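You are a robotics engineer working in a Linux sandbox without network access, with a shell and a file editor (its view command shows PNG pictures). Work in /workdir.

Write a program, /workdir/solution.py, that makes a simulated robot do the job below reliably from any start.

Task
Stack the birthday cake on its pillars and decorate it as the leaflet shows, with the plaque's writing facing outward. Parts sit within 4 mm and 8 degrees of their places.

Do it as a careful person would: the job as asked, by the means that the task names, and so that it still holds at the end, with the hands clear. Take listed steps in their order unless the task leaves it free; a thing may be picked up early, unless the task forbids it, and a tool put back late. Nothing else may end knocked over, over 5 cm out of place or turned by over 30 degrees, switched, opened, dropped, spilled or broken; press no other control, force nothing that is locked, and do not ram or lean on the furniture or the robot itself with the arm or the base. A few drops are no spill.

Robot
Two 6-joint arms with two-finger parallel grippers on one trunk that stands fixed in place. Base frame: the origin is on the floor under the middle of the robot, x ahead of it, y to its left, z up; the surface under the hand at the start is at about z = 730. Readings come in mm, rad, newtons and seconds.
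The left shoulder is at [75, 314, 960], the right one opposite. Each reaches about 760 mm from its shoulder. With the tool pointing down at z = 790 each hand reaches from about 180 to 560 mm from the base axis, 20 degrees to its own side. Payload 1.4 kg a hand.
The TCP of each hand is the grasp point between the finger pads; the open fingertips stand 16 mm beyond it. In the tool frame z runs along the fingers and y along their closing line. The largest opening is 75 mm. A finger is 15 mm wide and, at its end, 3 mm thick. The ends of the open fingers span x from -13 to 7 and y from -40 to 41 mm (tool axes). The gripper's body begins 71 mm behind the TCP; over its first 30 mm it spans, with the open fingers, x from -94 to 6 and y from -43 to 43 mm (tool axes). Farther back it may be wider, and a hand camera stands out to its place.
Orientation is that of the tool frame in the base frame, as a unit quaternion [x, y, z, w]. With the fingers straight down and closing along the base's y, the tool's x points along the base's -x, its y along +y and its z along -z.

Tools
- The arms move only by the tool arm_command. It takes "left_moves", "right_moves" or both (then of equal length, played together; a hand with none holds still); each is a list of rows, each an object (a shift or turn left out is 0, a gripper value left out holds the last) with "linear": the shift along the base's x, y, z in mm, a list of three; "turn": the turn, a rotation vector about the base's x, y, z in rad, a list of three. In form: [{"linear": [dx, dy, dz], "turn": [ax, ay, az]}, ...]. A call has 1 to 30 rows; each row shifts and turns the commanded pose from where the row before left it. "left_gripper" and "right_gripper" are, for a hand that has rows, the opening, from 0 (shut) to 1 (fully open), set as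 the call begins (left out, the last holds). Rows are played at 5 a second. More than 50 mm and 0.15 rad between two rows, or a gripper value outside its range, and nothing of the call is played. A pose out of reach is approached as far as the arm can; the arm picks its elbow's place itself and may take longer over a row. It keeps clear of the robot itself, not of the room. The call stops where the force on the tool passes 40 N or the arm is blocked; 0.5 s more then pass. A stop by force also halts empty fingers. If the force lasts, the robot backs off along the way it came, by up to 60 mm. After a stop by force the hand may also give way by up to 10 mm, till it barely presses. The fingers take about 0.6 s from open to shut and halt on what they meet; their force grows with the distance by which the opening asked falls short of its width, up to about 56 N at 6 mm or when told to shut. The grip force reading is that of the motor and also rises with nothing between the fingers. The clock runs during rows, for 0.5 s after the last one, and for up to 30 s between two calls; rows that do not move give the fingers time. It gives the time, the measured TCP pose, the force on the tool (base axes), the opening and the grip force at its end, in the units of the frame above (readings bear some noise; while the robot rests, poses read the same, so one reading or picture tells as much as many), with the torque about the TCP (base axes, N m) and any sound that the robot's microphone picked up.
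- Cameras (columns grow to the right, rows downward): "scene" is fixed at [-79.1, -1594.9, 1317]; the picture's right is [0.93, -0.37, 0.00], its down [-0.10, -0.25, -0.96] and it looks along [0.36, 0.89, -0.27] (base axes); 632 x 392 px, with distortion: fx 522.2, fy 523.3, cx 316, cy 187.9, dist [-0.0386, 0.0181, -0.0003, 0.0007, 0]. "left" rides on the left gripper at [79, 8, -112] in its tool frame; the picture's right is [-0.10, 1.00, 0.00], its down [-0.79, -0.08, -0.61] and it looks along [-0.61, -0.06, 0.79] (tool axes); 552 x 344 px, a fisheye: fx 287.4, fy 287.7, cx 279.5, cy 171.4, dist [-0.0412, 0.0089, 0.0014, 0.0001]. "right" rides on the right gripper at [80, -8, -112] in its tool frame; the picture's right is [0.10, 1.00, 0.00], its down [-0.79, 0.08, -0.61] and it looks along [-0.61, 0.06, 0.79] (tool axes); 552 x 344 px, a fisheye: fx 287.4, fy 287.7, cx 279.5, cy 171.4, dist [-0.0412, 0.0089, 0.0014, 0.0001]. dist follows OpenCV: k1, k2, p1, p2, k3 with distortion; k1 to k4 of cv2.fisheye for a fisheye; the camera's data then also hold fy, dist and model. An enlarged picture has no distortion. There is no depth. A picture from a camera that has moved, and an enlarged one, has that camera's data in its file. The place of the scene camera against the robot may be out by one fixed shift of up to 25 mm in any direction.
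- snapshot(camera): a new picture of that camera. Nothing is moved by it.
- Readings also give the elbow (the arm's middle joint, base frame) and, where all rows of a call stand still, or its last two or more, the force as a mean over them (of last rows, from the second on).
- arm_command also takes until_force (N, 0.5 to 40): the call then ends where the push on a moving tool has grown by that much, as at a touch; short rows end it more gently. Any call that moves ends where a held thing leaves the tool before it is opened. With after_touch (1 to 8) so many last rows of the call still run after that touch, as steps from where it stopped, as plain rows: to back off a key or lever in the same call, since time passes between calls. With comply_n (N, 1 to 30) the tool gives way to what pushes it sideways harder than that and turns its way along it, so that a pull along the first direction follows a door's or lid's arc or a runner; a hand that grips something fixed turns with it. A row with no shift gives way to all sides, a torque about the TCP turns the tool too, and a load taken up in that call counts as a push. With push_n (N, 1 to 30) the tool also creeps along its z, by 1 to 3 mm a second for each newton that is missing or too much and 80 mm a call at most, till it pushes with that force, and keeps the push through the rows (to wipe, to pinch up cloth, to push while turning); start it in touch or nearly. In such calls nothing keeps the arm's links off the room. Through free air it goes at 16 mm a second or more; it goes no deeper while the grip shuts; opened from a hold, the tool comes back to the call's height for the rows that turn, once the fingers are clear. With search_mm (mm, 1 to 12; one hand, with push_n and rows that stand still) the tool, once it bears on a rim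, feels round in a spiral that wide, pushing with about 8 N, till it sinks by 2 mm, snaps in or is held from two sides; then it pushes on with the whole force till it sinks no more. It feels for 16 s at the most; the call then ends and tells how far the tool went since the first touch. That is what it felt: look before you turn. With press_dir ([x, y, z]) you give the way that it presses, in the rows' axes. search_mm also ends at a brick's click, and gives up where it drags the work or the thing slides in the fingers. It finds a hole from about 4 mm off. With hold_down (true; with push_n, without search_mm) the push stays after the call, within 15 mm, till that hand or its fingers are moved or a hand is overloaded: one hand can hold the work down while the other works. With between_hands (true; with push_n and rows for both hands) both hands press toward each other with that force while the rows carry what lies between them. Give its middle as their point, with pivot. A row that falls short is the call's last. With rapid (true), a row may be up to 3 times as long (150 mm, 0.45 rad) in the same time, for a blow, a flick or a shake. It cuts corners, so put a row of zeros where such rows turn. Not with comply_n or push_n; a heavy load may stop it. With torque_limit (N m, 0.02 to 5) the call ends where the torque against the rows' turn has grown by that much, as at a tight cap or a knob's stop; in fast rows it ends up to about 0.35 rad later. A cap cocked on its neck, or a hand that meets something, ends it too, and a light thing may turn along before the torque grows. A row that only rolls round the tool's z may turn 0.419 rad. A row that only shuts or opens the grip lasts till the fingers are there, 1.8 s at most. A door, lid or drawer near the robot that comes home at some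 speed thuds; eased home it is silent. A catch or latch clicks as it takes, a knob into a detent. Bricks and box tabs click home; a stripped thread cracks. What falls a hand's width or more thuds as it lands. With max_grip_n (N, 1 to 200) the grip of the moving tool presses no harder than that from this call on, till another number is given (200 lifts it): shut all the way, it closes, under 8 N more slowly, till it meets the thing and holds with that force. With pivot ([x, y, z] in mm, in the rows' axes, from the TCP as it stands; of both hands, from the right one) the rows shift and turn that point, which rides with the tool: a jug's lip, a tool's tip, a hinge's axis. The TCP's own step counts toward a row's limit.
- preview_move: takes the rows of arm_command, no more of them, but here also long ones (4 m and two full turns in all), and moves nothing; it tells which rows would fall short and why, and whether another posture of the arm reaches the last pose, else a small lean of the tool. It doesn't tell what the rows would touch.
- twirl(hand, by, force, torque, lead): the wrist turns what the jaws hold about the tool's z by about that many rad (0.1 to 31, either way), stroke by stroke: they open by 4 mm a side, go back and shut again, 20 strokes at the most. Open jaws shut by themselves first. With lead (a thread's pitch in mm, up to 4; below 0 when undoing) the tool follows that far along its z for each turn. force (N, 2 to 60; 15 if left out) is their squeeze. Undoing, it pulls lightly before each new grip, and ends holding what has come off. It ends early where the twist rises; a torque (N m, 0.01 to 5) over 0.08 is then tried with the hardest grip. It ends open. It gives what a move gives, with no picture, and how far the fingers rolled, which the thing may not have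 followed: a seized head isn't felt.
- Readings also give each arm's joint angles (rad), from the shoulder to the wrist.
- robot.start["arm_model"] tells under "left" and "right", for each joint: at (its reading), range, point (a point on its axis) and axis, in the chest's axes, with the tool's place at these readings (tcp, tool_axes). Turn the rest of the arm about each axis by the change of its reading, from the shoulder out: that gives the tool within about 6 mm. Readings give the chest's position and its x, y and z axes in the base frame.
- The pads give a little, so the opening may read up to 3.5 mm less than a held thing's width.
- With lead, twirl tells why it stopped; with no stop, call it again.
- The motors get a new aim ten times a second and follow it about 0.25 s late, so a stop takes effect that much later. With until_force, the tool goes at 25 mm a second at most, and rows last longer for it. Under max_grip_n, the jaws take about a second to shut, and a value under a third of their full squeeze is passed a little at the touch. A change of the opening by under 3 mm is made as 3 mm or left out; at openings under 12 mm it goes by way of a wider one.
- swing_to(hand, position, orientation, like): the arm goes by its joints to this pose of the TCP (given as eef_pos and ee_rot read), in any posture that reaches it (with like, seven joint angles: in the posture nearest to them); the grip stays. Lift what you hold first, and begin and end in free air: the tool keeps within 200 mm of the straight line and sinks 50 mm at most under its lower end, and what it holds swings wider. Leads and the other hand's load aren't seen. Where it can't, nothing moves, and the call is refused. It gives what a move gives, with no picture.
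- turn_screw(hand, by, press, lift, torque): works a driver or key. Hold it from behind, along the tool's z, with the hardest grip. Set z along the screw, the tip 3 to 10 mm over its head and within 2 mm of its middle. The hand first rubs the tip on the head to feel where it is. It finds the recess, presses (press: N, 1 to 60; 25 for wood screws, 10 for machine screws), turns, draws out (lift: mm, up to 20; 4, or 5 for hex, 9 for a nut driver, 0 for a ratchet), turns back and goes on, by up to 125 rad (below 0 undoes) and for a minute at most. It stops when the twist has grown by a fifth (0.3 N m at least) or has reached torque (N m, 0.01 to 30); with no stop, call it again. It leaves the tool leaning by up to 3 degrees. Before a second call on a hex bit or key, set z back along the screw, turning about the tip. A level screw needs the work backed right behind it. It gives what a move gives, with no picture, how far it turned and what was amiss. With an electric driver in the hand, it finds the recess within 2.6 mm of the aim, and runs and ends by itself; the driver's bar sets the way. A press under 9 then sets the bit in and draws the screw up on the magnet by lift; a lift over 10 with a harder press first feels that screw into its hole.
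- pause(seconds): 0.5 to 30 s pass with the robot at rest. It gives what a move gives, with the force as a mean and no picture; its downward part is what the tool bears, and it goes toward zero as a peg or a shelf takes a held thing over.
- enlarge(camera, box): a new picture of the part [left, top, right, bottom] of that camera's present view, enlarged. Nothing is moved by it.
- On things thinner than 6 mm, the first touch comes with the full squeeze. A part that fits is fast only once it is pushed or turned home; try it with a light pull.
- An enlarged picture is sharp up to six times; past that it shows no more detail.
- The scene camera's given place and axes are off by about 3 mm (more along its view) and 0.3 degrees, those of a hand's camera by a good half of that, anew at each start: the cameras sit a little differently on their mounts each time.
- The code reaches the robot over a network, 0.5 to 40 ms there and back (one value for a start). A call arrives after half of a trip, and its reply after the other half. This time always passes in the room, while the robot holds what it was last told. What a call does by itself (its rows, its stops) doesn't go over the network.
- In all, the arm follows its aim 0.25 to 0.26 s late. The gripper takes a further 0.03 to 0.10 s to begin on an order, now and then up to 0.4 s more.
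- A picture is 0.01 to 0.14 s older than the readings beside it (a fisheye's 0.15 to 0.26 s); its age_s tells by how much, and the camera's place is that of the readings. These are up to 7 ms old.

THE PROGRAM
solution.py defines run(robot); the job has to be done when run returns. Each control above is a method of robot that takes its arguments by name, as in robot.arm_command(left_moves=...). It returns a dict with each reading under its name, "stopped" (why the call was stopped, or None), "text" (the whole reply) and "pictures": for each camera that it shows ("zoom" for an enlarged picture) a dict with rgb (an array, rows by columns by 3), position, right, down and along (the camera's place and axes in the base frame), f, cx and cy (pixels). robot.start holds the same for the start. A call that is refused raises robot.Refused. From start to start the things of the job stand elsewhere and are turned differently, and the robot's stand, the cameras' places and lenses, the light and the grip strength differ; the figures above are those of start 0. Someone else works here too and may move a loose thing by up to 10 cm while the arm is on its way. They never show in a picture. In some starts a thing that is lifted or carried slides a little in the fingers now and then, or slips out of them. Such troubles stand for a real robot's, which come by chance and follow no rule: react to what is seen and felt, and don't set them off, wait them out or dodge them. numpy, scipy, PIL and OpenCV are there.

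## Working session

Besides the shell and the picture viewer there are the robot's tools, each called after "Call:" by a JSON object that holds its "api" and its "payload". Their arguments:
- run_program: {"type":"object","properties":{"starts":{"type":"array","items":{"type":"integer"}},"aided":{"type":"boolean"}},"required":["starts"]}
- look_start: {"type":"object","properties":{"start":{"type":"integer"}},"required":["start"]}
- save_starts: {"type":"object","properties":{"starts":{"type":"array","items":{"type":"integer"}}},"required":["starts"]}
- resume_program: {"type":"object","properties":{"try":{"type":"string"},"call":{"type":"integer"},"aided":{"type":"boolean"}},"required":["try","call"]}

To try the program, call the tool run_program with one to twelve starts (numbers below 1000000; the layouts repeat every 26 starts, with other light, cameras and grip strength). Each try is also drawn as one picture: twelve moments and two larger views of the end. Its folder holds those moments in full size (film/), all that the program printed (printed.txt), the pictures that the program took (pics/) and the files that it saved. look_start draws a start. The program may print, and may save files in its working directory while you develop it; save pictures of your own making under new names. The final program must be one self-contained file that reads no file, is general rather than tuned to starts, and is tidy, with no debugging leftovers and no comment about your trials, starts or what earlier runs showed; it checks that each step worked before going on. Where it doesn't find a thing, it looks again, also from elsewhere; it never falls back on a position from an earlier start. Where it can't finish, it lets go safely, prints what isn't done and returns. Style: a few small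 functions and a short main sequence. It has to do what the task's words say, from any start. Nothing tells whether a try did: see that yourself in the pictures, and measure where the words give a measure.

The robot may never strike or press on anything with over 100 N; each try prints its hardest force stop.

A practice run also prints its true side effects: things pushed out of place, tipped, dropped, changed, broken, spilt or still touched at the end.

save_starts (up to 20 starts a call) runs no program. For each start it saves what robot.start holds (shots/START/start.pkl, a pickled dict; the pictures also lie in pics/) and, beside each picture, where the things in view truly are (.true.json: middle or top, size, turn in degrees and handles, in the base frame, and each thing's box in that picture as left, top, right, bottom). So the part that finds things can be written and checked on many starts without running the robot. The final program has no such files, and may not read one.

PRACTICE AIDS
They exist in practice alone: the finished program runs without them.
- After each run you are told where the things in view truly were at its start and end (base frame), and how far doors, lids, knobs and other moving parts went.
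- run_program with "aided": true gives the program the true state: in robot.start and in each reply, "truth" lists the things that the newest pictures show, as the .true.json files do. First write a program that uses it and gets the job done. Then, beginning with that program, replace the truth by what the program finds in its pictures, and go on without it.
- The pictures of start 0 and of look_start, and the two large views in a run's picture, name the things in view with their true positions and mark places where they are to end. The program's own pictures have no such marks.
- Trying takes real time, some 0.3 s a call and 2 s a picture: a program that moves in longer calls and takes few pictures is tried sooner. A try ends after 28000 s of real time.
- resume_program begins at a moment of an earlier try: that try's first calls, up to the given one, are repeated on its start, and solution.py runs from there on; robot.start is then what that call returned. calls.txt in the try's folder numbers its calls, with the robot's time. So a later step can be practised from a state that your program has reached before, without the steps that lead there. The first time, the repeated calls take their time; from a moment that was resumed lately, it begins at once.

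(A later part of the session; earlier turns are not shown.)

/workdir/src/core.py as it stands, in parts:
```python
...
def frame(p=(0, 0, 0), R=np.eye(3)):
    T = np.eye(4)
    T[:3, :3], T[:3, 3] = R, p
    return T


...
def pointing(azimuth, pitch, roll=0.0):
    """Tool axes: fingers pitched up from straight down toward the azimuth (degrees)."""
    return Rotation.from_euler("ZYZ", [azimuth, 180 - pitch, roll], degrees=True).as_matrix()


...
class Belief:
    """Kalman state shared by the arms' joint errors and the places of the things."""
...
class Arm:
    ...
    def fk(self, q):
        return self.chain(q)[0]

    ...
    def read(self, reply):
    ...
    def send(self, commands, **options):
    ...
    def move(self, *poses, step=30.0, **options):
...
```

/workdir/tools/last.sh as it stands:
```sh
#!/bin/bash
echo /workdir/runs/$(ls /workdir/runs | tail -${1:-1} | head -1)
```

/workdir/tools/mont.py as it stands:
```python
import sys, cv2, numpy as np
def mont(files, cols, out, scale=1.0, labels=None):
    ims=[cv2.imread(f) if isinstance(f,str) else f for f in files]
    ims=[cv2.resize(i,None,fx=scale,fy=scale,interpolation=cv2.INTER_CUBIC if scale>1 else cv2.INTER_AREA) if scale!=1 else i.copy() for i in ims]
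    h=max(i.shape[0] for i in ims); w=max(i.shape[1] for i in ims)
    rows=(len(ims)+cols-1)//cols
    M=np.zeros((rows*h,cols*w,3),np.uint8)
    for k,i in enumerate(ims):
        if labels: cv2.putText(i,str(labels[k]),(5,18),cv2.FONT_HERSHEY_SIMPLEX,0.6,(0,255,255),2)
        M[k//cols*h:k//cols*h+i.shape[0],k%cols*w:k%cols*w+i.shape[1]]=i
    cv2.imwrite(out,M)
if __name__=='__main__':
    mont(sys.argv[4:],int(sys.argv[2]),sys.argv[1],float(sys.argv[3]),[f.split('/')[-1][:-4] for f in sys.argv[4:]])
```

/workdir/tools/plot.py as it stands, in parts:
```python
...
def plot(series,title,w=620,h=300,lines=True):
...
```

View /workdir/view/r4.png

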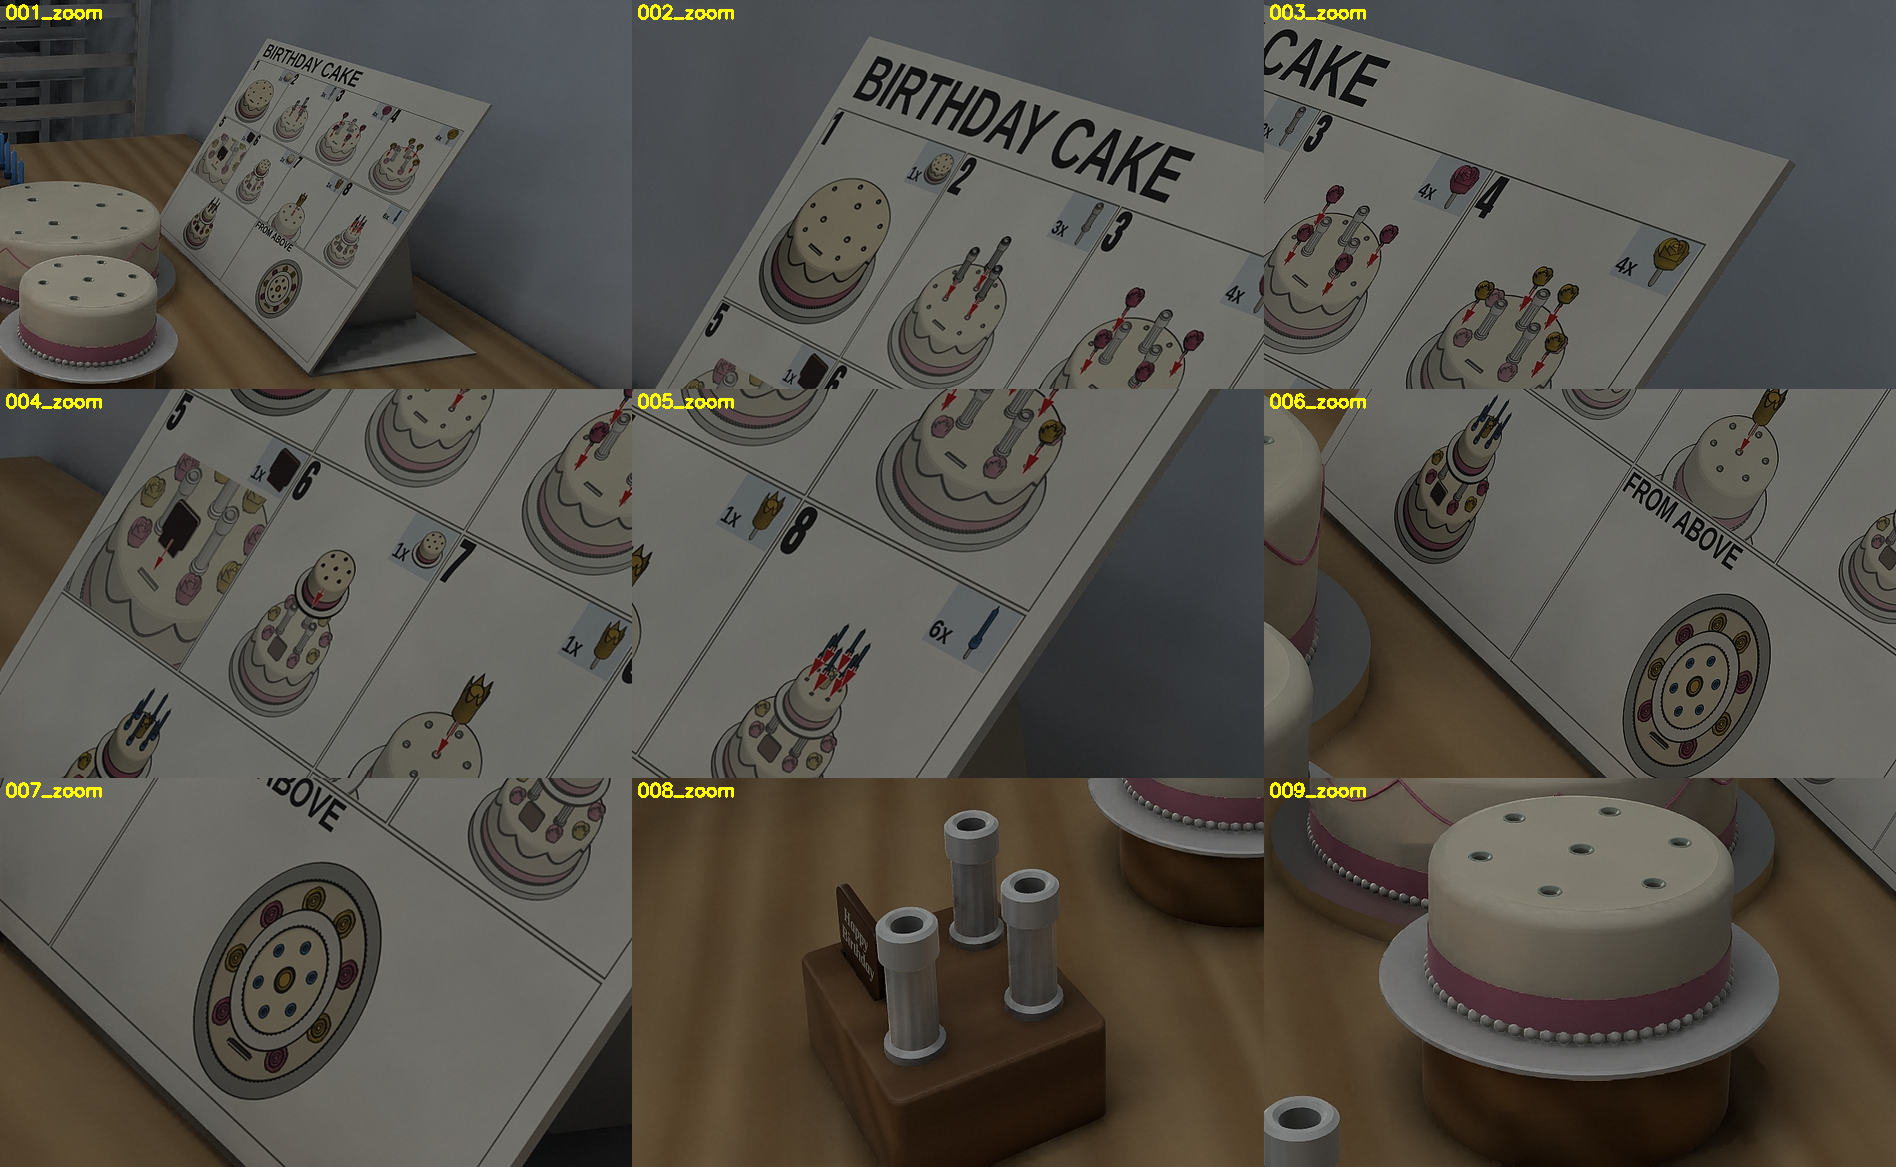

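View /workdir/view/r7.png

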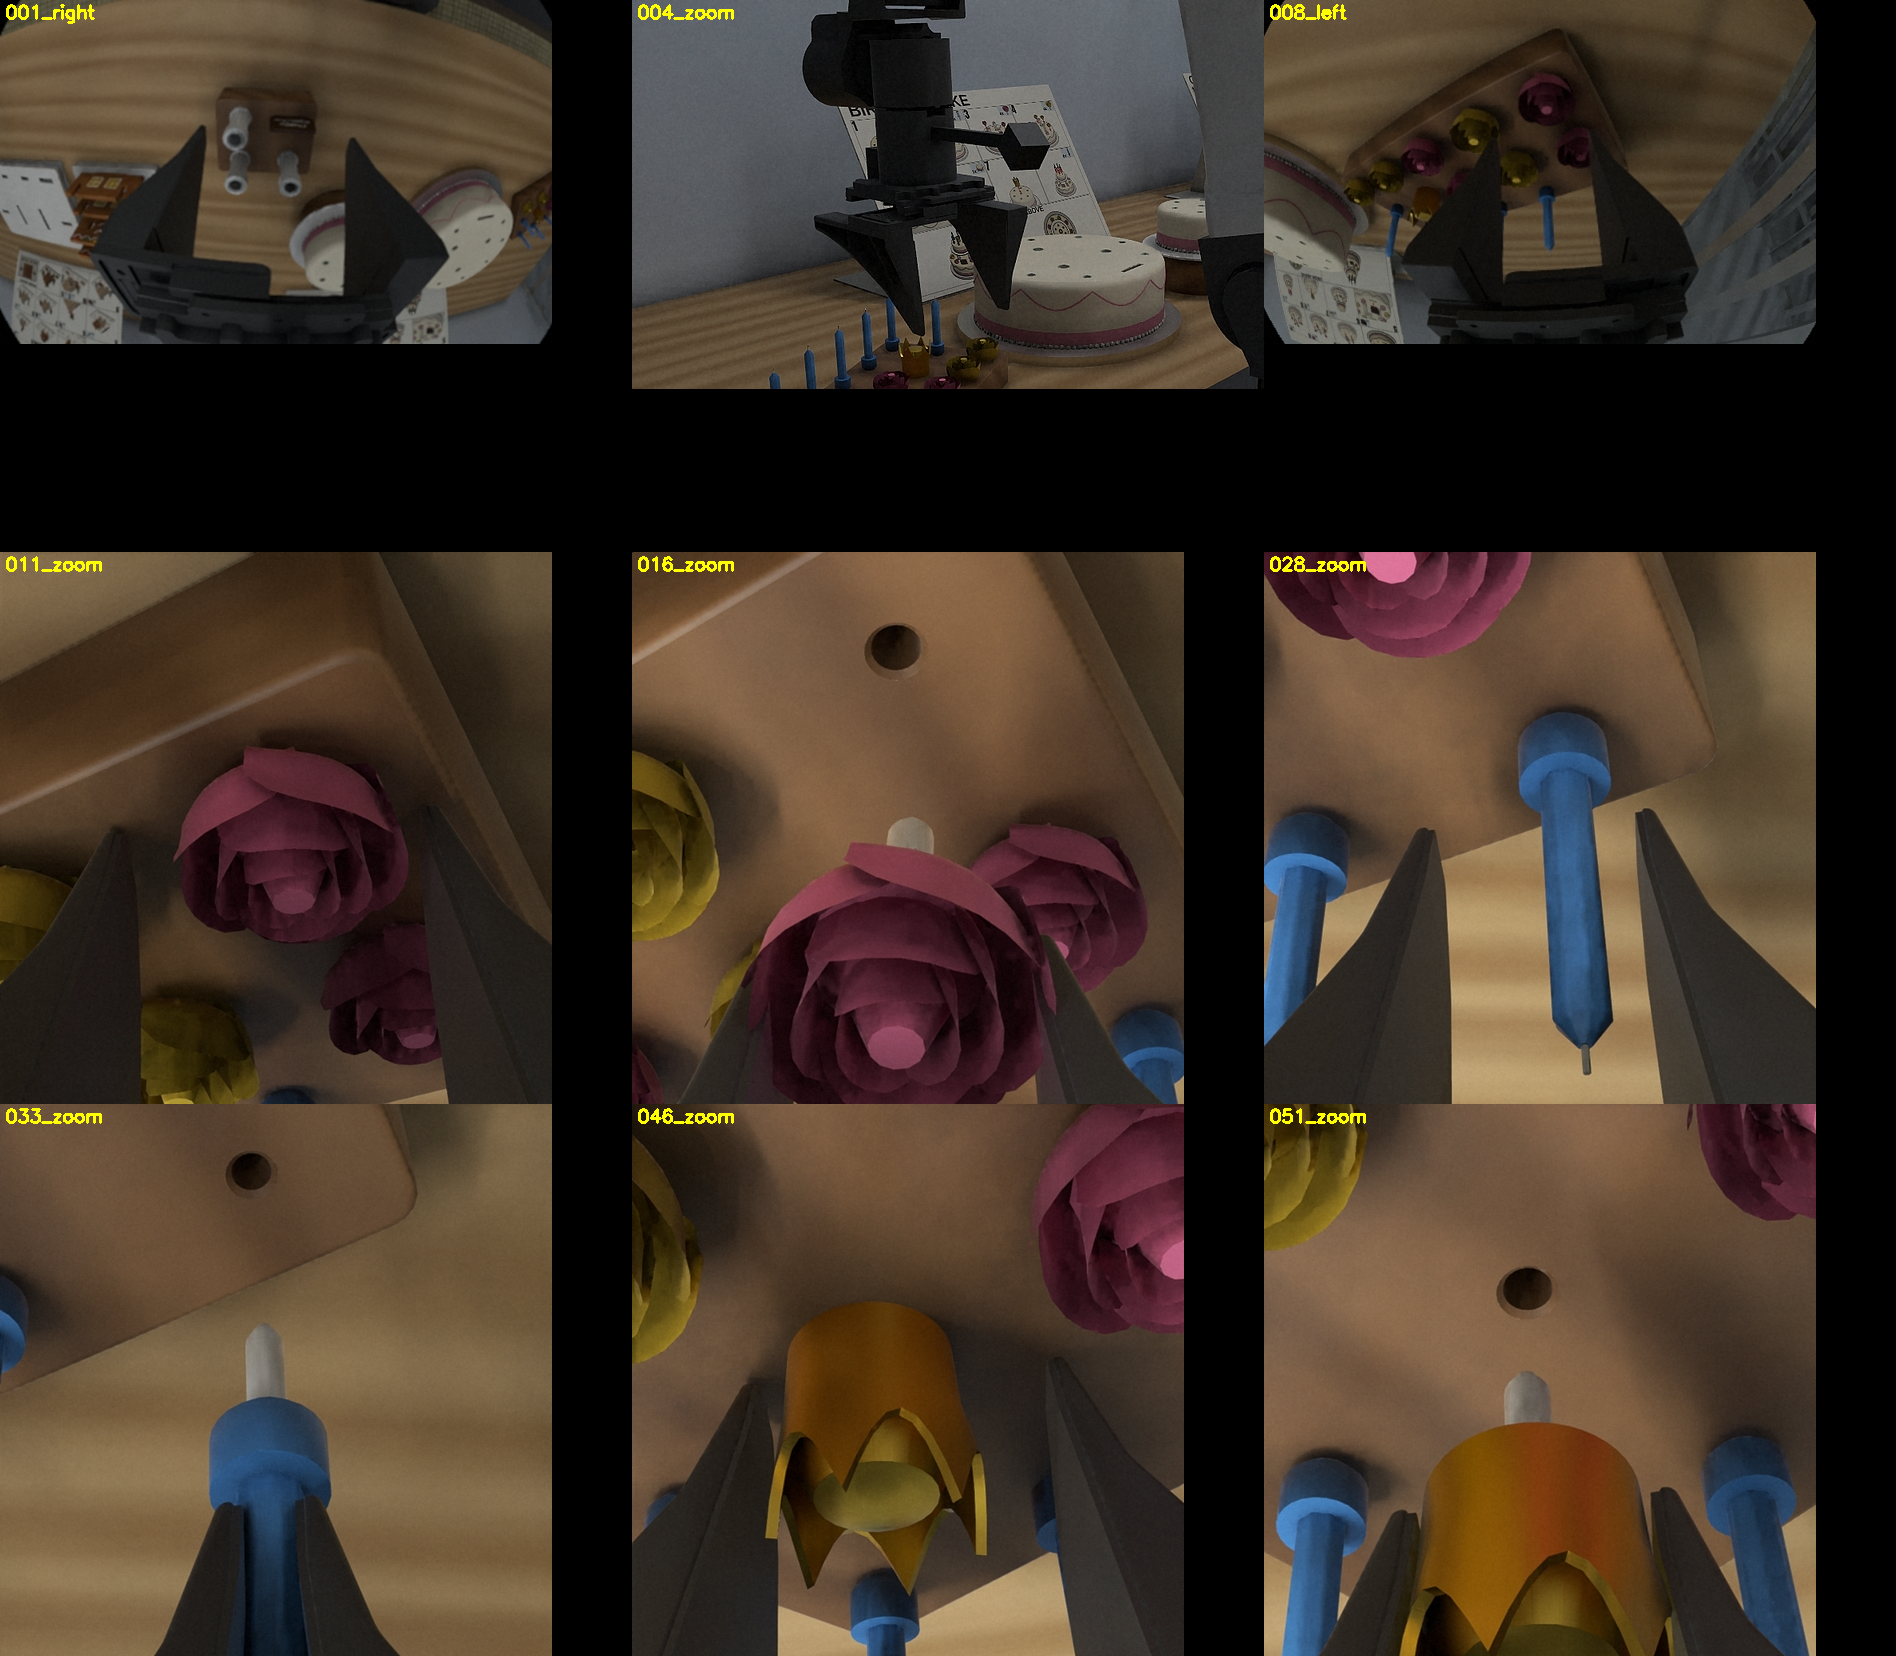

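```bash
cd /workdir && python3 -c "
import pickle,numpy as np
np.set_printoptions(precision=1,suppress=True,linewidth=200)
L=pickle.load(open('runs/011_start4/log.pkl','rb'))
S=np.array([1,1,-1,1,1,1.])
for s,tag,o,q,q2,p,f,m in L:
    if s=='left' and tag in('up0','slow','flip'): print(tag,o[0],q*S,'lag',(o-q)*S)
"; cat runs/011_start4/printed.txt | tail -5
```

```text
up0 -20.0 [-27.8 -26.4 -41.5 -38.3 -34.3 -38.9] lag [ 7.8  6.4 21.5 18.3 14.3 18.9]
up0 -18.0 [-27.6 -26.  -40.5 -37.7 -34.3 -38.7] lag [ 9.6  8.  22.5 19.7 16.3 20.7]
up0 -16.0 [-23.4 -26.  -39.2 -32.2 -25.3 -30.3] lag [ 7.4 10.  23.2 16.2  9.3 14.3]
up0 -14.0 [-22.  -24.4 -35.8 -28.3 -22.9 -29.5] lag [ 8.  10.4 21.8 14.3  8.9 15.5]
up0 -12.0 [-19.3 -24.4 -34.5 -27.1 -21.7 -27.1] lag [ 7.3 12.4 22.5 15.1  9.7 15.1]
up0 -10.0 [-19.8 -24.4 -31.1 -25.8 -23.3 -25.1] lag [ 9.8 14.4 21.1 15.8 13.3 15.1]
up0 -8.0 [-18.6 -24.7 -31.1 -25.4 -20.8 -24.5] lag [10.6 16.7 23.1 17.4 12.8 16.5]
up0 -6.0 [-15.3 -23.8 -22.  -17.2 -17.9 -23.9] lag [ 9.3 17.8 16.  11.2 11.9 17.9]
up0 -4.0 [-12.4 -25.1 -22.  -15.7 -15.1 -23.7] lag [ 8.4 21.1 18.  11.7 11.1 19.7]
up0 -2.0 [-10.  -23.4 -20.2 -15.6 -14.1 -21.6] lag [ 8.  21.4 18.2 13.6 12.1 19.6]
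up0 0.0 [ -9.8 -23.4 -19.8 -15.2 -14.  -21.4] lag [ 9.8 23.4 19.8 15.2 14.  21.4]
up0 2.0 [ -7.6 -24.2 -20.6 -15.5 -12.1 -15.5] lag [ 9.6 26.2 22.6 17.5 14.1 17.5]
up0 4.0 [ -7.7 -16.8 -10.2  -4.4 -11.8 -11.5] lag [11.7 20.8 14.2  8.4 15.8 15.5]
up0 6.0 [ -5.3 -18.1 -12.8  -7.3  -6.7 -10.2] lag [11.3 24.1 18.8 13.3 12.7 16.2]
up0 8.0 [ -1.8 -18.6 -12.6  -6.6  -3.7  -9.4] lag [ 9.8 26.6 20.6 14.6 11.7 17.4]
up0 10.0 [  1.1 -18.6 -12.2  -6.2  -2.4  -6.8] lag [ 8.9 28.6 22.2 16.2 12.4 16.8]
up0 12.0 [  1.5 -18.5 -12.1  -6.2  -1.8  -4.5] lag [10.5 30.5 24.1 18.2 13.8 16.5]
up0 14.0 [  6.5 -12.3  -9.7  -1.3   2.8  -4.5] lag [ 7.5 26.3 23.7 15.3 11.2 18.5]
up0 16.0 [  7.5 -11.6  -6.5   1.    4.5   2.2] lag [ 8.5 27.6 22.5 15.  11.5 13.8]
up0 18.0 [ 8.8 -9.9 -2.4  5.4  6.9  3.1] lag [ 9.2 27.9 20.4 12.6 11.1 14.9]
up0 20.0 [10.2 -9.3 -1.3  8.6  9.3  4. ] lag [ 9.8 29.3 21.3 11.4 10.7 16. ]
up0 22.0 [13.8 -8.1  0.7  9.3 10.8  7.4] lag [ 8.2 30.1 21.3 12.7 11.2 14.6]
up0 24.0 [15.  -8.5 -0.3  8.7 11.3  8.4] lag [ 9.  32.5 24.3 15.3 12.7 15.6]
up0 26.0 [15.9 -8.6 -0.5  8.6 11.7  9.3] lag [10.1 34.6 26.5 17.4 14.3 16.7]
up0 28.0 [22.  -1.3  1.8 12.5 22.2 17.4] lag [ 6.  29.3 26.2 15.5  5.8 10.6]
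up0 30.0 [22.  -0.9  2.4 12.8 22.1 17.3] lag [ 8.  30.9 27.6 17.2  7.9 12.7]
up0 32.0 [22.4 -0.5  1.5 11.4 22.3 17.7] lag [ 9.6 32.5 30.5 20.6  9.7 14.3]
up0 34.0 [26.9  9.  15.5 22.1 25.1 19.6] lag [ 7.1 25.  18.5 11.9  8.9 14.4]
up0 36.0 [27.9  7.5 12.7 22.9 27.3 20.2] lag [ 8.1 28.5 23.3 13.1  8.7 15.8]
up0 38.0 [30.2  7.5 12.7 23.  28.2 22.3] lag [ 7.8 30.5 25.3 15.   9.8 15.7]
up0 40.0 [30.4  7.6 12.8 23.  28.3 22.5] lag [ 9.6 32.4 27.2 17.  11.7 17.5]
up0 42.0 [34.   9.  15.1 24.  29.8 25.8] lag [ 8.  33.  26.9 18.  12.2 16.2]
up0 44.0 [36.7 13.5 19.5 28.6 35.2 31.7] lag [ 7.3 30.5 24.5 15.4  8.8 12.3]
up0 46.0 [37.6 15.2 22.9 32.9 38.1 36.2] lag [ 8.4 30.8 23.1 13.1  7.9  9.8]
up0 48.0 [41.  16.2 24.8 34.  39.5 39.4] lag [ 7.  31.8 23.2 14.   8.5  8.6]
up0 50.0 [41.5 16.3 25.1 34.1 39.6 39.8] lag [ 8.5 33.7 24.9 15.9 10.4 10.2]
up0 52.0 [45.3 23.3 28.2 38.4 41.4 39.4] lag [ 6.7 28.7 23.8 13.6 10.6 12.6]
up0 54.0 [46.  24.4 30.  39.3 43.6 39.6] lag [ 8.  29.6 24.  14.7 10.4 14.4]
up0 56.0 [46.2 25.9 32.1 39.9 44.1 41.8] lag [ 9.8 30.1 23.9 16.1 11.9 14.2]
up0 58.0 [49.8 33.2 41.  46.2 46.1 41.1] lag [ 8.2 24.8 17.  11.8 11.9 16.9]
up0 60.0 [51.1 33.9 41.8 50.5 48.5 44. ] lag [ 8.9 26.1 18.2  9.5 11.5 16. ]
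up0 62.0 [52.8 34.5 43.7 51.8 49.2 45.6] lag [ 9.2 27.5 18.3 10.2 12.8 16.4]
up0 64.0 [54.5 35.2 45.2 52.7 49.8 47.2] lag [ 9.5 28.8 18.8 11.3 14.2 16.8]
up0 66.0 [56.8 39.5 49.6 55.3 55.1 52.5] lag [ 9.2 26.5 16.4 10.7 10.9 13.5]
up0 68.0 [58.8 40.2 50.3 60.  57.7 56.4] lag [ 9.2 27.8 17.7  8.  10.3 11.6]
slow -20.0 [-21.9 -24.4 -41.  -33.9 -29.1 -30. ] lag [ 1.9  4.4 21.  13.9  9.1 10. ]
slow -8.0 [-16.4 -23.  -30.9 -26.9 -23.2 -27.9] lag [ 8.4 15.  22.9 18.9 15.2 19.9]
slow 4.0 [ -5.2 -21.7 -17.8 -10.7  -9.3 -13.6] lag [ 9.2 25.7 21.8 14.7 13.3 17.6]
slow 16.0 [  9.4 -14.6  -9.5  -3.1   3.7   4.3] lag [ 6.6 30.6 25.5 19.1 12.3 11.7]
slow 28.0 [20.1  1.8  7.6 15.  19.  14.1] lag [ 7.9 26.2 20.4 13.   9.  13.9]
slow 40.0 [33.   6.9 11.5 18.4 27.8 25.2] lag [ 7.  33.1 28.5 21.6 12.2 14.8]
slow 52.0 [45.8 20.5 20.8 33.8 42.4 43.7] lag [ 6.2 31.5 31.2 18.2  9.6  8.3]
slow 64.0 [55.  33.6 38.6 45.7 50.7 49.5] lag [ 9.  30.4 25.4 18.3 13.3 14.5]
flip 60.0 [56.7 37.2 44.1 56.2 51.5 47.3] lag [ 3.3 22.8 15.9  3.8  8.5 12.7]
flip 40.0 [50.4 36.3 47.4 55.6 48.8 47.4] lag [-10.4   3.7  -7.4 -15.6  -8.8  -7.4]
flip 60.0 [56.  39.7 52.6 57.9 52.5 50.2] lag [ 4.  20.3  7.4  2.1  7.5  9.8]
flip 38.0 [49.3 36.9 48.3 53.9 48.6 46.3] lag [-11.3   1.1 -10.3 -15.9 -10.6  -8.3]
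flip 62.0 [55.5 39.4 49.3 55.1 54.3 49.4] lag [ 6.5 22.6 12.7  6.9  7.7 12.6]
flip 36.0 [48.4 37.9 46.1 50.8 51.  49. ] lag [-12.4  -1.9 -10.1 -14.8 -15.  -13. ]
flip 64.0 [55.5 36.3 39.8 46.7 54.9 51.3] lag [ 8.5 27.7 24.2 17.3  9.1 12.7]
flip 34.0 [46.1 36.2 39.6 45.8 48.2 47.2] lag [-12.1  -2.2  -5.6 -11.8 -14.2 -13.2]
flip 66.0 [54.9 37.1 40.3 46.2 52.3 49.2] lag [11.1 28.9 25.7 19.8 13.7 16.8]
flip 32.0 [44.5 36.5 39.6 45.5 47.6 45.8] lag [-12.5  -4.5  -7.6 -13.5 -15.6 -13.8]
flip 68.0 [58.6 36.7 38.8 45.3 53.7 52.5] lag [ 9.4 31.3 29.2 22.7 14.3 15.5]
flip 30.0 [42.  35.7 30.  39.1 49.1 47.2] lag [-12.   -5.7  -0.   -9.1 -19.1 -17.2]
time 119.29424977302551
time 136.5211579799652
```

```bash
cd /workdir && cat tools/plot.py; python3 -c "
import pickle,numpy as np,sys,cv2
sys.path.insert(0,'tools')
from plot import plot
from mont import mont
S=np.array([1,1,-1,1,1,1.])
ims=[]
for j in (0,2,4):
  for tags in (('up0','up1'),('dn0','dn1')):
    C=[]
    for st in (4,9):
      L=pickle.load(open(f'runs/011_start{st}/log.pkl','rb'))
      for side in ('left','right'):
        k=len(C)//2
        for t in tags:
          C.append(np.array([[o[0],((o-q)*S)[j]+15*k] for s,tag,o,q,q2,p,f,m in L if s==side and tag==t]))
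    ims.append(plot(C,f'j{j+1} {tags}'))
mont(ims,2,'view/lag.png',1.0)
"
```

```text
import numpy as np, cv2
COL=[(200,0,0),(0,0,220),(0,150,0),(200,0,200),(0,140,200),(90,90,90),(200,200,0)]
def plot(series,title,w=620,h=300,lines=True):
    im=np.full((h,w,3),255,np.uint8); A=np.vstack([s for s in series if len(s)]); lo,hi=A.min(0),A.max(0); hi=np.maximum(hi,lo+1e-6)
    f=lambda p:(int(40+(p[0]-lo[0])/(hi[0]-lo[0])*(w-50)),int(h-20-(p[1]-lo[1])/(hi[1]-lo[1])*(h-40)))
    for ax in (0,1):
        st=10**np.floor(np.log10((hi[ax]-lo[ax])/2.5)); st*=2 if (hi[ax]-lo[ax])/st>12 else 1
        for v in np.arange(np.ceil(lo[ax]/st)*st,hi[ax],st):
            a,b=(f((v,lo[1])),f((v,hi[1]))) if ax==0 else (f((lo[0],v)),f((hi[0],v)))
            cv2.line(im,a,b,(225,225,225)); cv2.putText(im,f'{v:g}',(a[0]-10,h-5) if ax==0 else (0,a[1]+4),0,0.35,(0,0,0))
    for s,c in zip(series,COL):
        for i,p in enumerate(s):
            cv2.circle(im,f(p),2,c,-1)
            if i and lines: cv2.line(im,f(s[i-1]),f(p),c,1,cv2.LINE_AA)
    cv2.putText(im,title,(45,14),0,0.5,(0,0,0)); return im
```

View /workdir/view/lag.png

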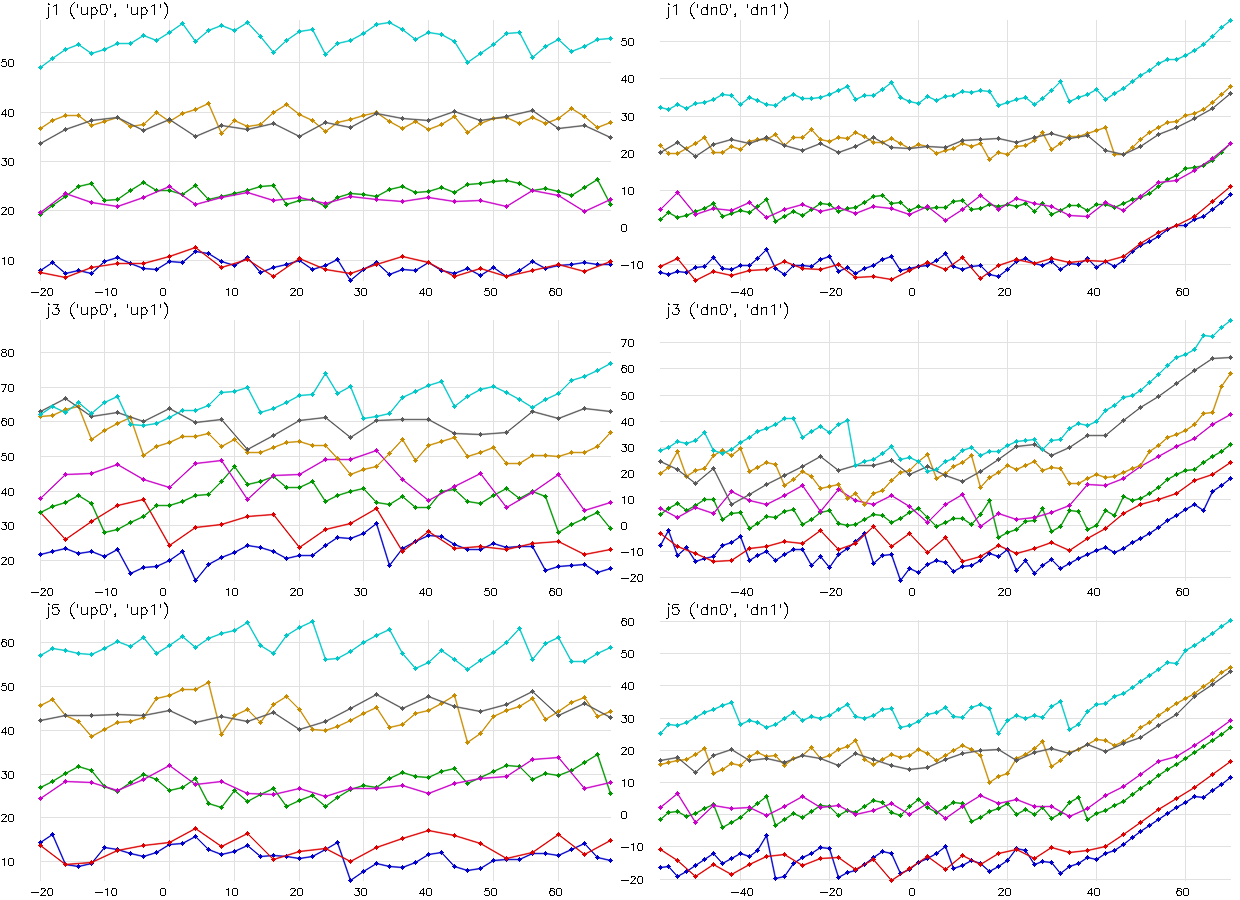

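```bash
cd /workdir && cat > src/exp.py <<'EOF'
import pickle,time
def run(robot):
    np.set_printoptions(precision=1,suppress=True,linewidth=200)
    B=Belief(); arms={s:Arm(robot,s,B) for s in ('left','right')}; log=[]
    arms['right'].move(frame([330,-420,950],pointing(-20,10)))
    a=arms['left']; a.move(frame([480,120,900],pointing(-23,25)))
    base=a.q.copy(); S=np.array([1,1,-1,1,1,1.])
    def note(tag,o):
        log.append((tag,o,(a.q-base)*1000*S,a.reply['clock']))
    def go(o,tag,n=1):
        a.send([base+S*o/1000]*n); note(tag,o)
    def swing(o,tag):
        a.command=base+S*o/1000; T=a.fk(a.command)
        a.read(robot.swing_to(hand='left',position=T[:3,3].tolist(),orientation=Rotation.from_matrix(T[:3,:3]).as_quat().tolist())); note(tag,o)
    go(-80,'pre'); go(-40,'pre'); go(0,'pre')
    for k in range(3): a.read(robot.pause(seconds=1)); note('pause',0)
    for k in range(8): go(0,'zero')
    for k in range(3): go(0,'zero10',10)
    go(40,'pre')
    for k in range(4): swing(40,'swingzero')
    for o in range(42,90,2): swing(o,'swingup')
    for o in range(80,0,-4): swing(o,'swingdn')
    pickle.dump(log,open('log.pkl','wb'))
EOF
cat src/core.py src/exp.py > solution.py
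```

```text
(no output)
```

Call:
{"api": "run_program", "payload": {"starts": [4]}}

```text
start 4: the program ran to its end; ended at 66 s after 70 calls; force stops 0; side effects: none; picture: runs/012_start4/film.png
truly, at the start (base frame, mm): large cake tier middle [604.0, -46.0, 775.0], turned -89.0 degrees; small cake tier middle [551.0, -301.0, 807.0], turned -90.0 degrees; pink sugar rose middle [410.0, 340.0, 760.0], turned -72.0 degrees; yellow sugar rose middle [425.0, 290.0, 760.0], turned -72.0 degrees; pink sugar rose middle [441.0, 241.0, 760.0], turned -72.0 degrees; yellow sugar rose middle [457.0, 191.0, 760.0], turned -72.0 degrees; yellow sugar rose middle [473.0, 142.0, 760.0], turned -72.0 degrees; pink sugar rose middle [458.0, 356.0, 760.0], turned -72.0 degrees; yellow sugar rose middle [474.0, 306.0, 760.0], turned -72.0 degrees; pink sugar rose middle [490.0, 257.0, 760.0], turned -72.0 degrees; gold crown middle [506.0, 207.0, 765.0], turned -72.0 degrees; blue candle middle [522.0, 158.0, 782.0], turned -72.0 degrees; blue candle middle [507.0, 371.0, 782.0], turned -72.0 degrees; blue candle middle [523.0, 322.0, 782.0], turned -72.0 degrees; blue candle middle [539.0, 272.0, 782.0], turned -72.0 degrees; blue candle middle [554.0, 223.0, 782.0], turned -72.0 degrees
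truly, at the end (base frame, mm): large cake tier middle [604.0, -46.0, 775.0], turned -89.0 degrees; small cake tier middle [551.0, -301.0, 807.0], turned -90.0 degrees; yellow sugar rose middle [425.0, 290.0, 760.0], turned -72.0 degrees; pink sugar rose middle [441.0, 241.0, 760.0], turned -72.0 degrees; yellow sugar rose middle [457.0, 191.0, 760.0], turned -72.0 degrees; yellow sugar rose middle [473.0, 142.0, 760.0], turned -72.0 degrees; blue candle middle [522.0, 158.0, 782.0], turned -72.0 degrees; blue candle middle [507.0, 371.0, 782.0], turned -72.0 degrees; blue candle middle [554.0, 223.0, 782.0], turned -72.0 degrees; blue candle middle [570.0, 173.0, 782.0], turned -72.0 degrees; chocolate plaque middle [365.0, -339.0, 792.0], turned -100.0 degrees; white pillar middle [355.0, -398.0, 789.0], turned -100.0 degrees; white pillar middle [420.0, -348.0, 789.0], turned -100.0 degrees; white pillar middle [410.0, -408.0, 789.0], turned -100.0 degrees; decoration holder middle [490.0, 257.0, 746.0], turned -72.0 degrees; pillar holder middle [387.0, -373.0, 755.0], turned -100.0 degrees
```

```bash
cd /workdir && python3 -c "
import pickle,numpy as np
np.set_printoptions(precision=1,suppress=True,linewidth=200)
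L=pickle.load(open('$(bash tools/last.sh)/log.pkl','rb'))
for tag,o,q,t in L: print(tag,o,t,q,'lag',o-q)
"
```

```text
pre -80 10.2 [-81.7 -46.9 -61.6 -60.  -65.6 -63.8] lag [  1.7 -33.1 -18.4 -20.  -14.4 -16.2]
pre -40 11.1 [-46.5 -46.9 -64.1 -62.1 -57.9 -58. ] lag [ 6.5  6.9 24.1 22.1 17.9 18. ]
pre 0 11.9 [ -4.4 -20.  -11.9 -13.1 -17.9 -20. ] lag [ 4.4 20.  11.9 13.1 17.9 20. ]
pause 0 13.4 [ -4.3 -21.6 -15.1 -15.7 -10.4 -15.6] lag [ 4.3 21.6 15.1 15.7 10.4 15.6]
pause 0 14.9 [ -4.1 -21.1 -14.3 -15.5 -10.4 -15.5] lag [ 4.1 21.1 14.3 15.5 10.4 15.5]
pause 0 16.4 [ -3.9 -21.  -14.1 -15.4 -10.3 -15.3] lag [ 3.9 21.  14.1 15.4 10.3 15.3]
zero 0 17.2 [ -3.9 -21.  -14.1 -15.4 -10.3 -15.3] lag [ 3.9 21.  14.1 15.4 10.3 15.3]
zero 0 17.9 [ -3.9 -21.  -14.1 -15.4 -10.3 -15.3] lag [ 3.9 21.  14.1 15.4 10.3 15.3]
zero 0 18.6 [ -3.7 -20.8 -13.9 -15.3 -10.2 -15.1] lag [ 3.7 20.8 13.9 15.3 10.2 15.1]
zero 0 19.3 [ -3.7 -20.8 -13.9 -15.3 -10.2 -15.1] lag [ 3.7 20.8 13.9 15.3 10.2 15.1]
zero 0 20.1 [ -3.6 -20.3 -13.1 -15.  -10.1 -15. ] lag [ 3.6 20.3 13.1 15.  10.1 15. ]
zero 0 20.8 [ -3.6 -20.3 -13.1 -15.  -10.1 -15. ] lag [ 3.6 20.3 13.1 15.  10.1 15. ]
zero 0 21.5 [ -3.6 -20.3 -13.1 -15.  -10.1 -15. ] lag [ 3.6 20.3 13.1 15.  10.1 15. ]
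zero 0 22.2 [ -3.4 -20.2 -12.9 -15.  -10.  -14.8] lag [ 3.4 20.2 12.9 15.  10.  14.8]
zero10 0 24.8 [ -3.2 -19.9 -12.9 -15.3  -9.9 -14.6] lag [ 3.2 19.9 12.9 15.3  9.9 14.6]
zero10 0 27.3 [ -3.  -19.4 -12.2 -15.   -9.9 -14.5] lag [ 3.  19.4 12.2 15.   9.9 14.5]
zero10 0 29.9 [ -2.8 -19.3 -11.9 -14.9  -9.8 -14.3] lag [ 2.8 19.3 11.9 14.9  9.8 14.3]
pre 40 30.6 [34.5 19.2 20.6 19.1 22.2 18.2] lag [ 5.5 20.8 19.4 20.9 17.8 21.8]
swingzero 40 31.3 [35.7 19.8 20.4 24.1 31.1 26. ] lag [ 4.3 20.2 19.6 15.9  8.9 14. ]
swingzero 40 32.0 [35.9 19.9 20.9 24.6 31.2 26.2] lag [ 4.1 20.1 19.1 15.4  8.8 13.8]
swingzero 40 32.8 [35.9 19.9 20.9 24.6 31.2 26.2] lag [ 4.1 20.1 19.1 15.4  8.8 13.8]
swingzero 40 33.5 [36.1 20.1 21.2 24.7 31.3 26.4] lag [ 3.9 19.9 18.8 15.3  8.7 13.6]
swingup 42 34.2 [36.2 20.6 22.  25.  31.3 26.5] lag [ 5.8 21.4 20.  17.  10.7 15.5]
swingup 44 34.9 [37.2 19.  19.1 22.2 34.5 28.9] lag [ 6.8 25.  24.9 21.8  9.5 15.1]
swingup 46 35.7 [37.3 21.  22.7 28.  34.  31.5] lag [ 8.7 25.  23.3 18.  12.  14.5]
swingup 48 36.4 [37.5 21.1 22.9 28.1 34.1 31.7] lag [10.5 26.9 25.1 19.9 13.9 16.3]
swingup 50 37.1 [40.7 20.2 20.2 26.2 34.5 30.4] lag [ 9.3 29.8 29.8 23.8 15.5 19.6]
swingup 52 37.9 [43.4 30.  34.4 35.8 39.4 36.7] lag [ 8.6 22.  17.6 16.2 12.6 15.3]
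swingup 54 38.6 [46.  34.4 40.7 42.9 43.6 40.9] lag [ 8.  19.6 13.3 11.1 10.4 13.1]
swingup 56 39.3 [46.1 34.  40.2 42.7 43.7 41. ] lag [ 9.9 22.  15.8 13.3 12.3 15. ]
swingup 58 40.0 [46.1 33.8 39.7 42.  41.4 39.4] lag [11.9 24.2 18.3 16.  16.6 18.6]
swingup 60 40.8 [47.7 34.2 40.8 42.8 42.  41. ] lag [12.3 25.8 19.2 17.2 18.  19. ]
swingup 62 41.5 [51.2 42.7 44.5 49.6 46.7 44.3] lag [10.8 19.3 17.5 12.4 15.3 17.7]
swingup 64 42.2 [51.6 43.1 45.7 52.2 46.4 44.8] lag [12.4 20.9 18.3 11.8 17.6 19.2]
swingup 66 42.9 [55.5 43.2 46.6 53.3 47.4 46.4] lag [10.5 22.8 19.4 12.7 18.6 19.6]
swingup 68 43.7 [56.2 43.3 46.8 53.4 48.1 49. ] lag [11.8 24.7 21.2 14.6 19.9 19. ]
swingup 70 44.4 [61.  49.4 51.3 56.3 57.7 56.4] lag [ 9.  20.6 18.7 13.7 12.3 13.6]
swingup 72 45.1 [62.3 49.6 51.6 57.  60.1 57.4] lag [ 9.7 22.4 20.4 15.  11.9 14.6]
swingup 74 45.9 [63.8 50.2 52.7 58.1 62.9 60.3] lag [10.2 23.8 21.3 15.9 11.1 13.7]
swingup 76 46.6 [65.9 49.7 51.8 57.3 61.5 60.7] lag [10.1 26.3 24.2 18.7 14.5 15.3]
swingup 78 47.3 [66.8 50.1 52.2 57.3 61.8 61.6] lag [11.2 27.9 25.8 20.7 16.2 16.4]
swingup 80 48.0 [71.8 56.9 59.2 63.8 69.8 63.2] lag [ 8.2 23.1 20.8 16.2 10.2 16.8]
swingup 82 48.8 [73.2 55.3 56.8 61.2 70.8 64.4] lag [ 8.8 26.7 25.2 20.8 11.2 17.6]
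swingup 84 49.5 [74.  55.3 56.1 60.4 71.1 65.1] lag [10.  28.7 27.9 23.6 12.9 18.9]
swingup 86 50.2 [75.8 55.4 57.  61.4 71.8 66.8] lag [10.2 30.6 29.  24.6 14.2 19.2]
swingup 88 51.0 [79.8 65.7 70.4 76.4 77.  74.7] lag [ 8.2 22.3 17.6 11.6 11.  13.3]
swingdn 80 51.7 [77.2 66.7 72.4 78.5 74.  74.7] lag [ 2.8 13.3  7.6  1.5  6.   5.3]
swingdn 76 52.4 [76.1 65.1 69.5 75.2 74.2 73.5] lag [-0.1 10.9  6.5  0.8  1.8  2.5]
swingdn 72 53.1 [74.2 65.3 70.7 76.4 73.8 74. ] lag [-2.2  6.7  1.3 -4.4 -1.8 -2. ]
swingdn 68 53.9 [73.3 65.5 70.9 76.4 73.5 73.2] lag [-5.3  2.5 -2.9 -8.4 -5.5 -5.2]
swingdn 64 54.6 [73.3 65.4 70.9 76.4 73.9 75.1] lag [ -9.3  -1.4  -6.9 -12.4  -9.9 -11.1]
swingdn 60 55.3 [69.2 65.9 71.1 75.4 70.5 71.6] lag [ -9.2  -5.9 -11.1 -15.4 -10.5 -11.6]
swingdn 56 56.1 [67.2 66.  71.3 74.7 67.9 70. ] lag [-11.2 -10.  -15.3 -18.7 -11.9 -14. ]
swingdn 52 56.8 [63.5 64.8 70.2 74.6 67.  68.6] lag [-11.5 -12.8 -18.2 -22.6 -15.  -16.6]
swingdn 48 57.5 [55.1 65.  61.3 63.5 58.6 63.6] lag [ -7.1 -17.  -13.3 -15.5 -10.6 -15.6]
swingdn 44 58.2 [53.4 64.  59.3 60.  56.6 62.2] lag [ -9.4 -20.  -15.3 -16.  -12.6 -18.2]
swingdn 40 59.0 [49.3 63.7 60.1 60.8 55.2 58.4] lag [ -9.3 -23.7 -20.1 -20.8 -15.2 -18.4]
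swingdn 36 59.7 [43.4 64.  49.8 52.2 45.6 50.3] lag [ -7.4 -28.  -13.8 -16.2  -9.6 -14.3]
swingdn 32 60.4 [41.9 62.4 46.8 48.  43.2 46.8] lag [ -9.9 -30.4 -14.8 -16.  -11.2 -14.8]
swingdn 28 61.2 [34.9 62.4 40.9 43.1 36.8 43.4] lag [ -6.9 -34.4 -12.9 -15.1  -8.8 -15.4]
swingdn 24 61.9 [33.9 58.8 38.8 39.9 35.4 42.2] lag [ -9.9 -34.8 -14.8 -15.9 -11.4 -18.2]
swingdn 20 62.6 [29.2 58.7 39.5 40.5 33.7 37.9] lag [ -9.2 -38.7 -19.5 -20.5 -13.7 -17.9]
swingdn 16 63.4 [23.6 52.5 36.8 37.9 24.1 29.6] lag [ -7.6 -36.5 -20.8 -21.9  -8.1 -13.6]
swingdn 12 64.1 [19.5 43.2 23.3 26.9 20.5 28.1] lag [ -7.5 -31.2 -11.3 -14.9  -8.5 -16.1]
swingdn 8 64.8 [19.4 41.7 21.3 22.7 22.8 25.1] lag [-11.4 -33.7 -13.3 -14.7 -14.8 -17.1]
swingdn 4 65.5 [12.9 41.  23.  24.4 16.9 22.1] lag [ -8.9 -37.  -19.  -20.4 -12.9 -18.1]
```

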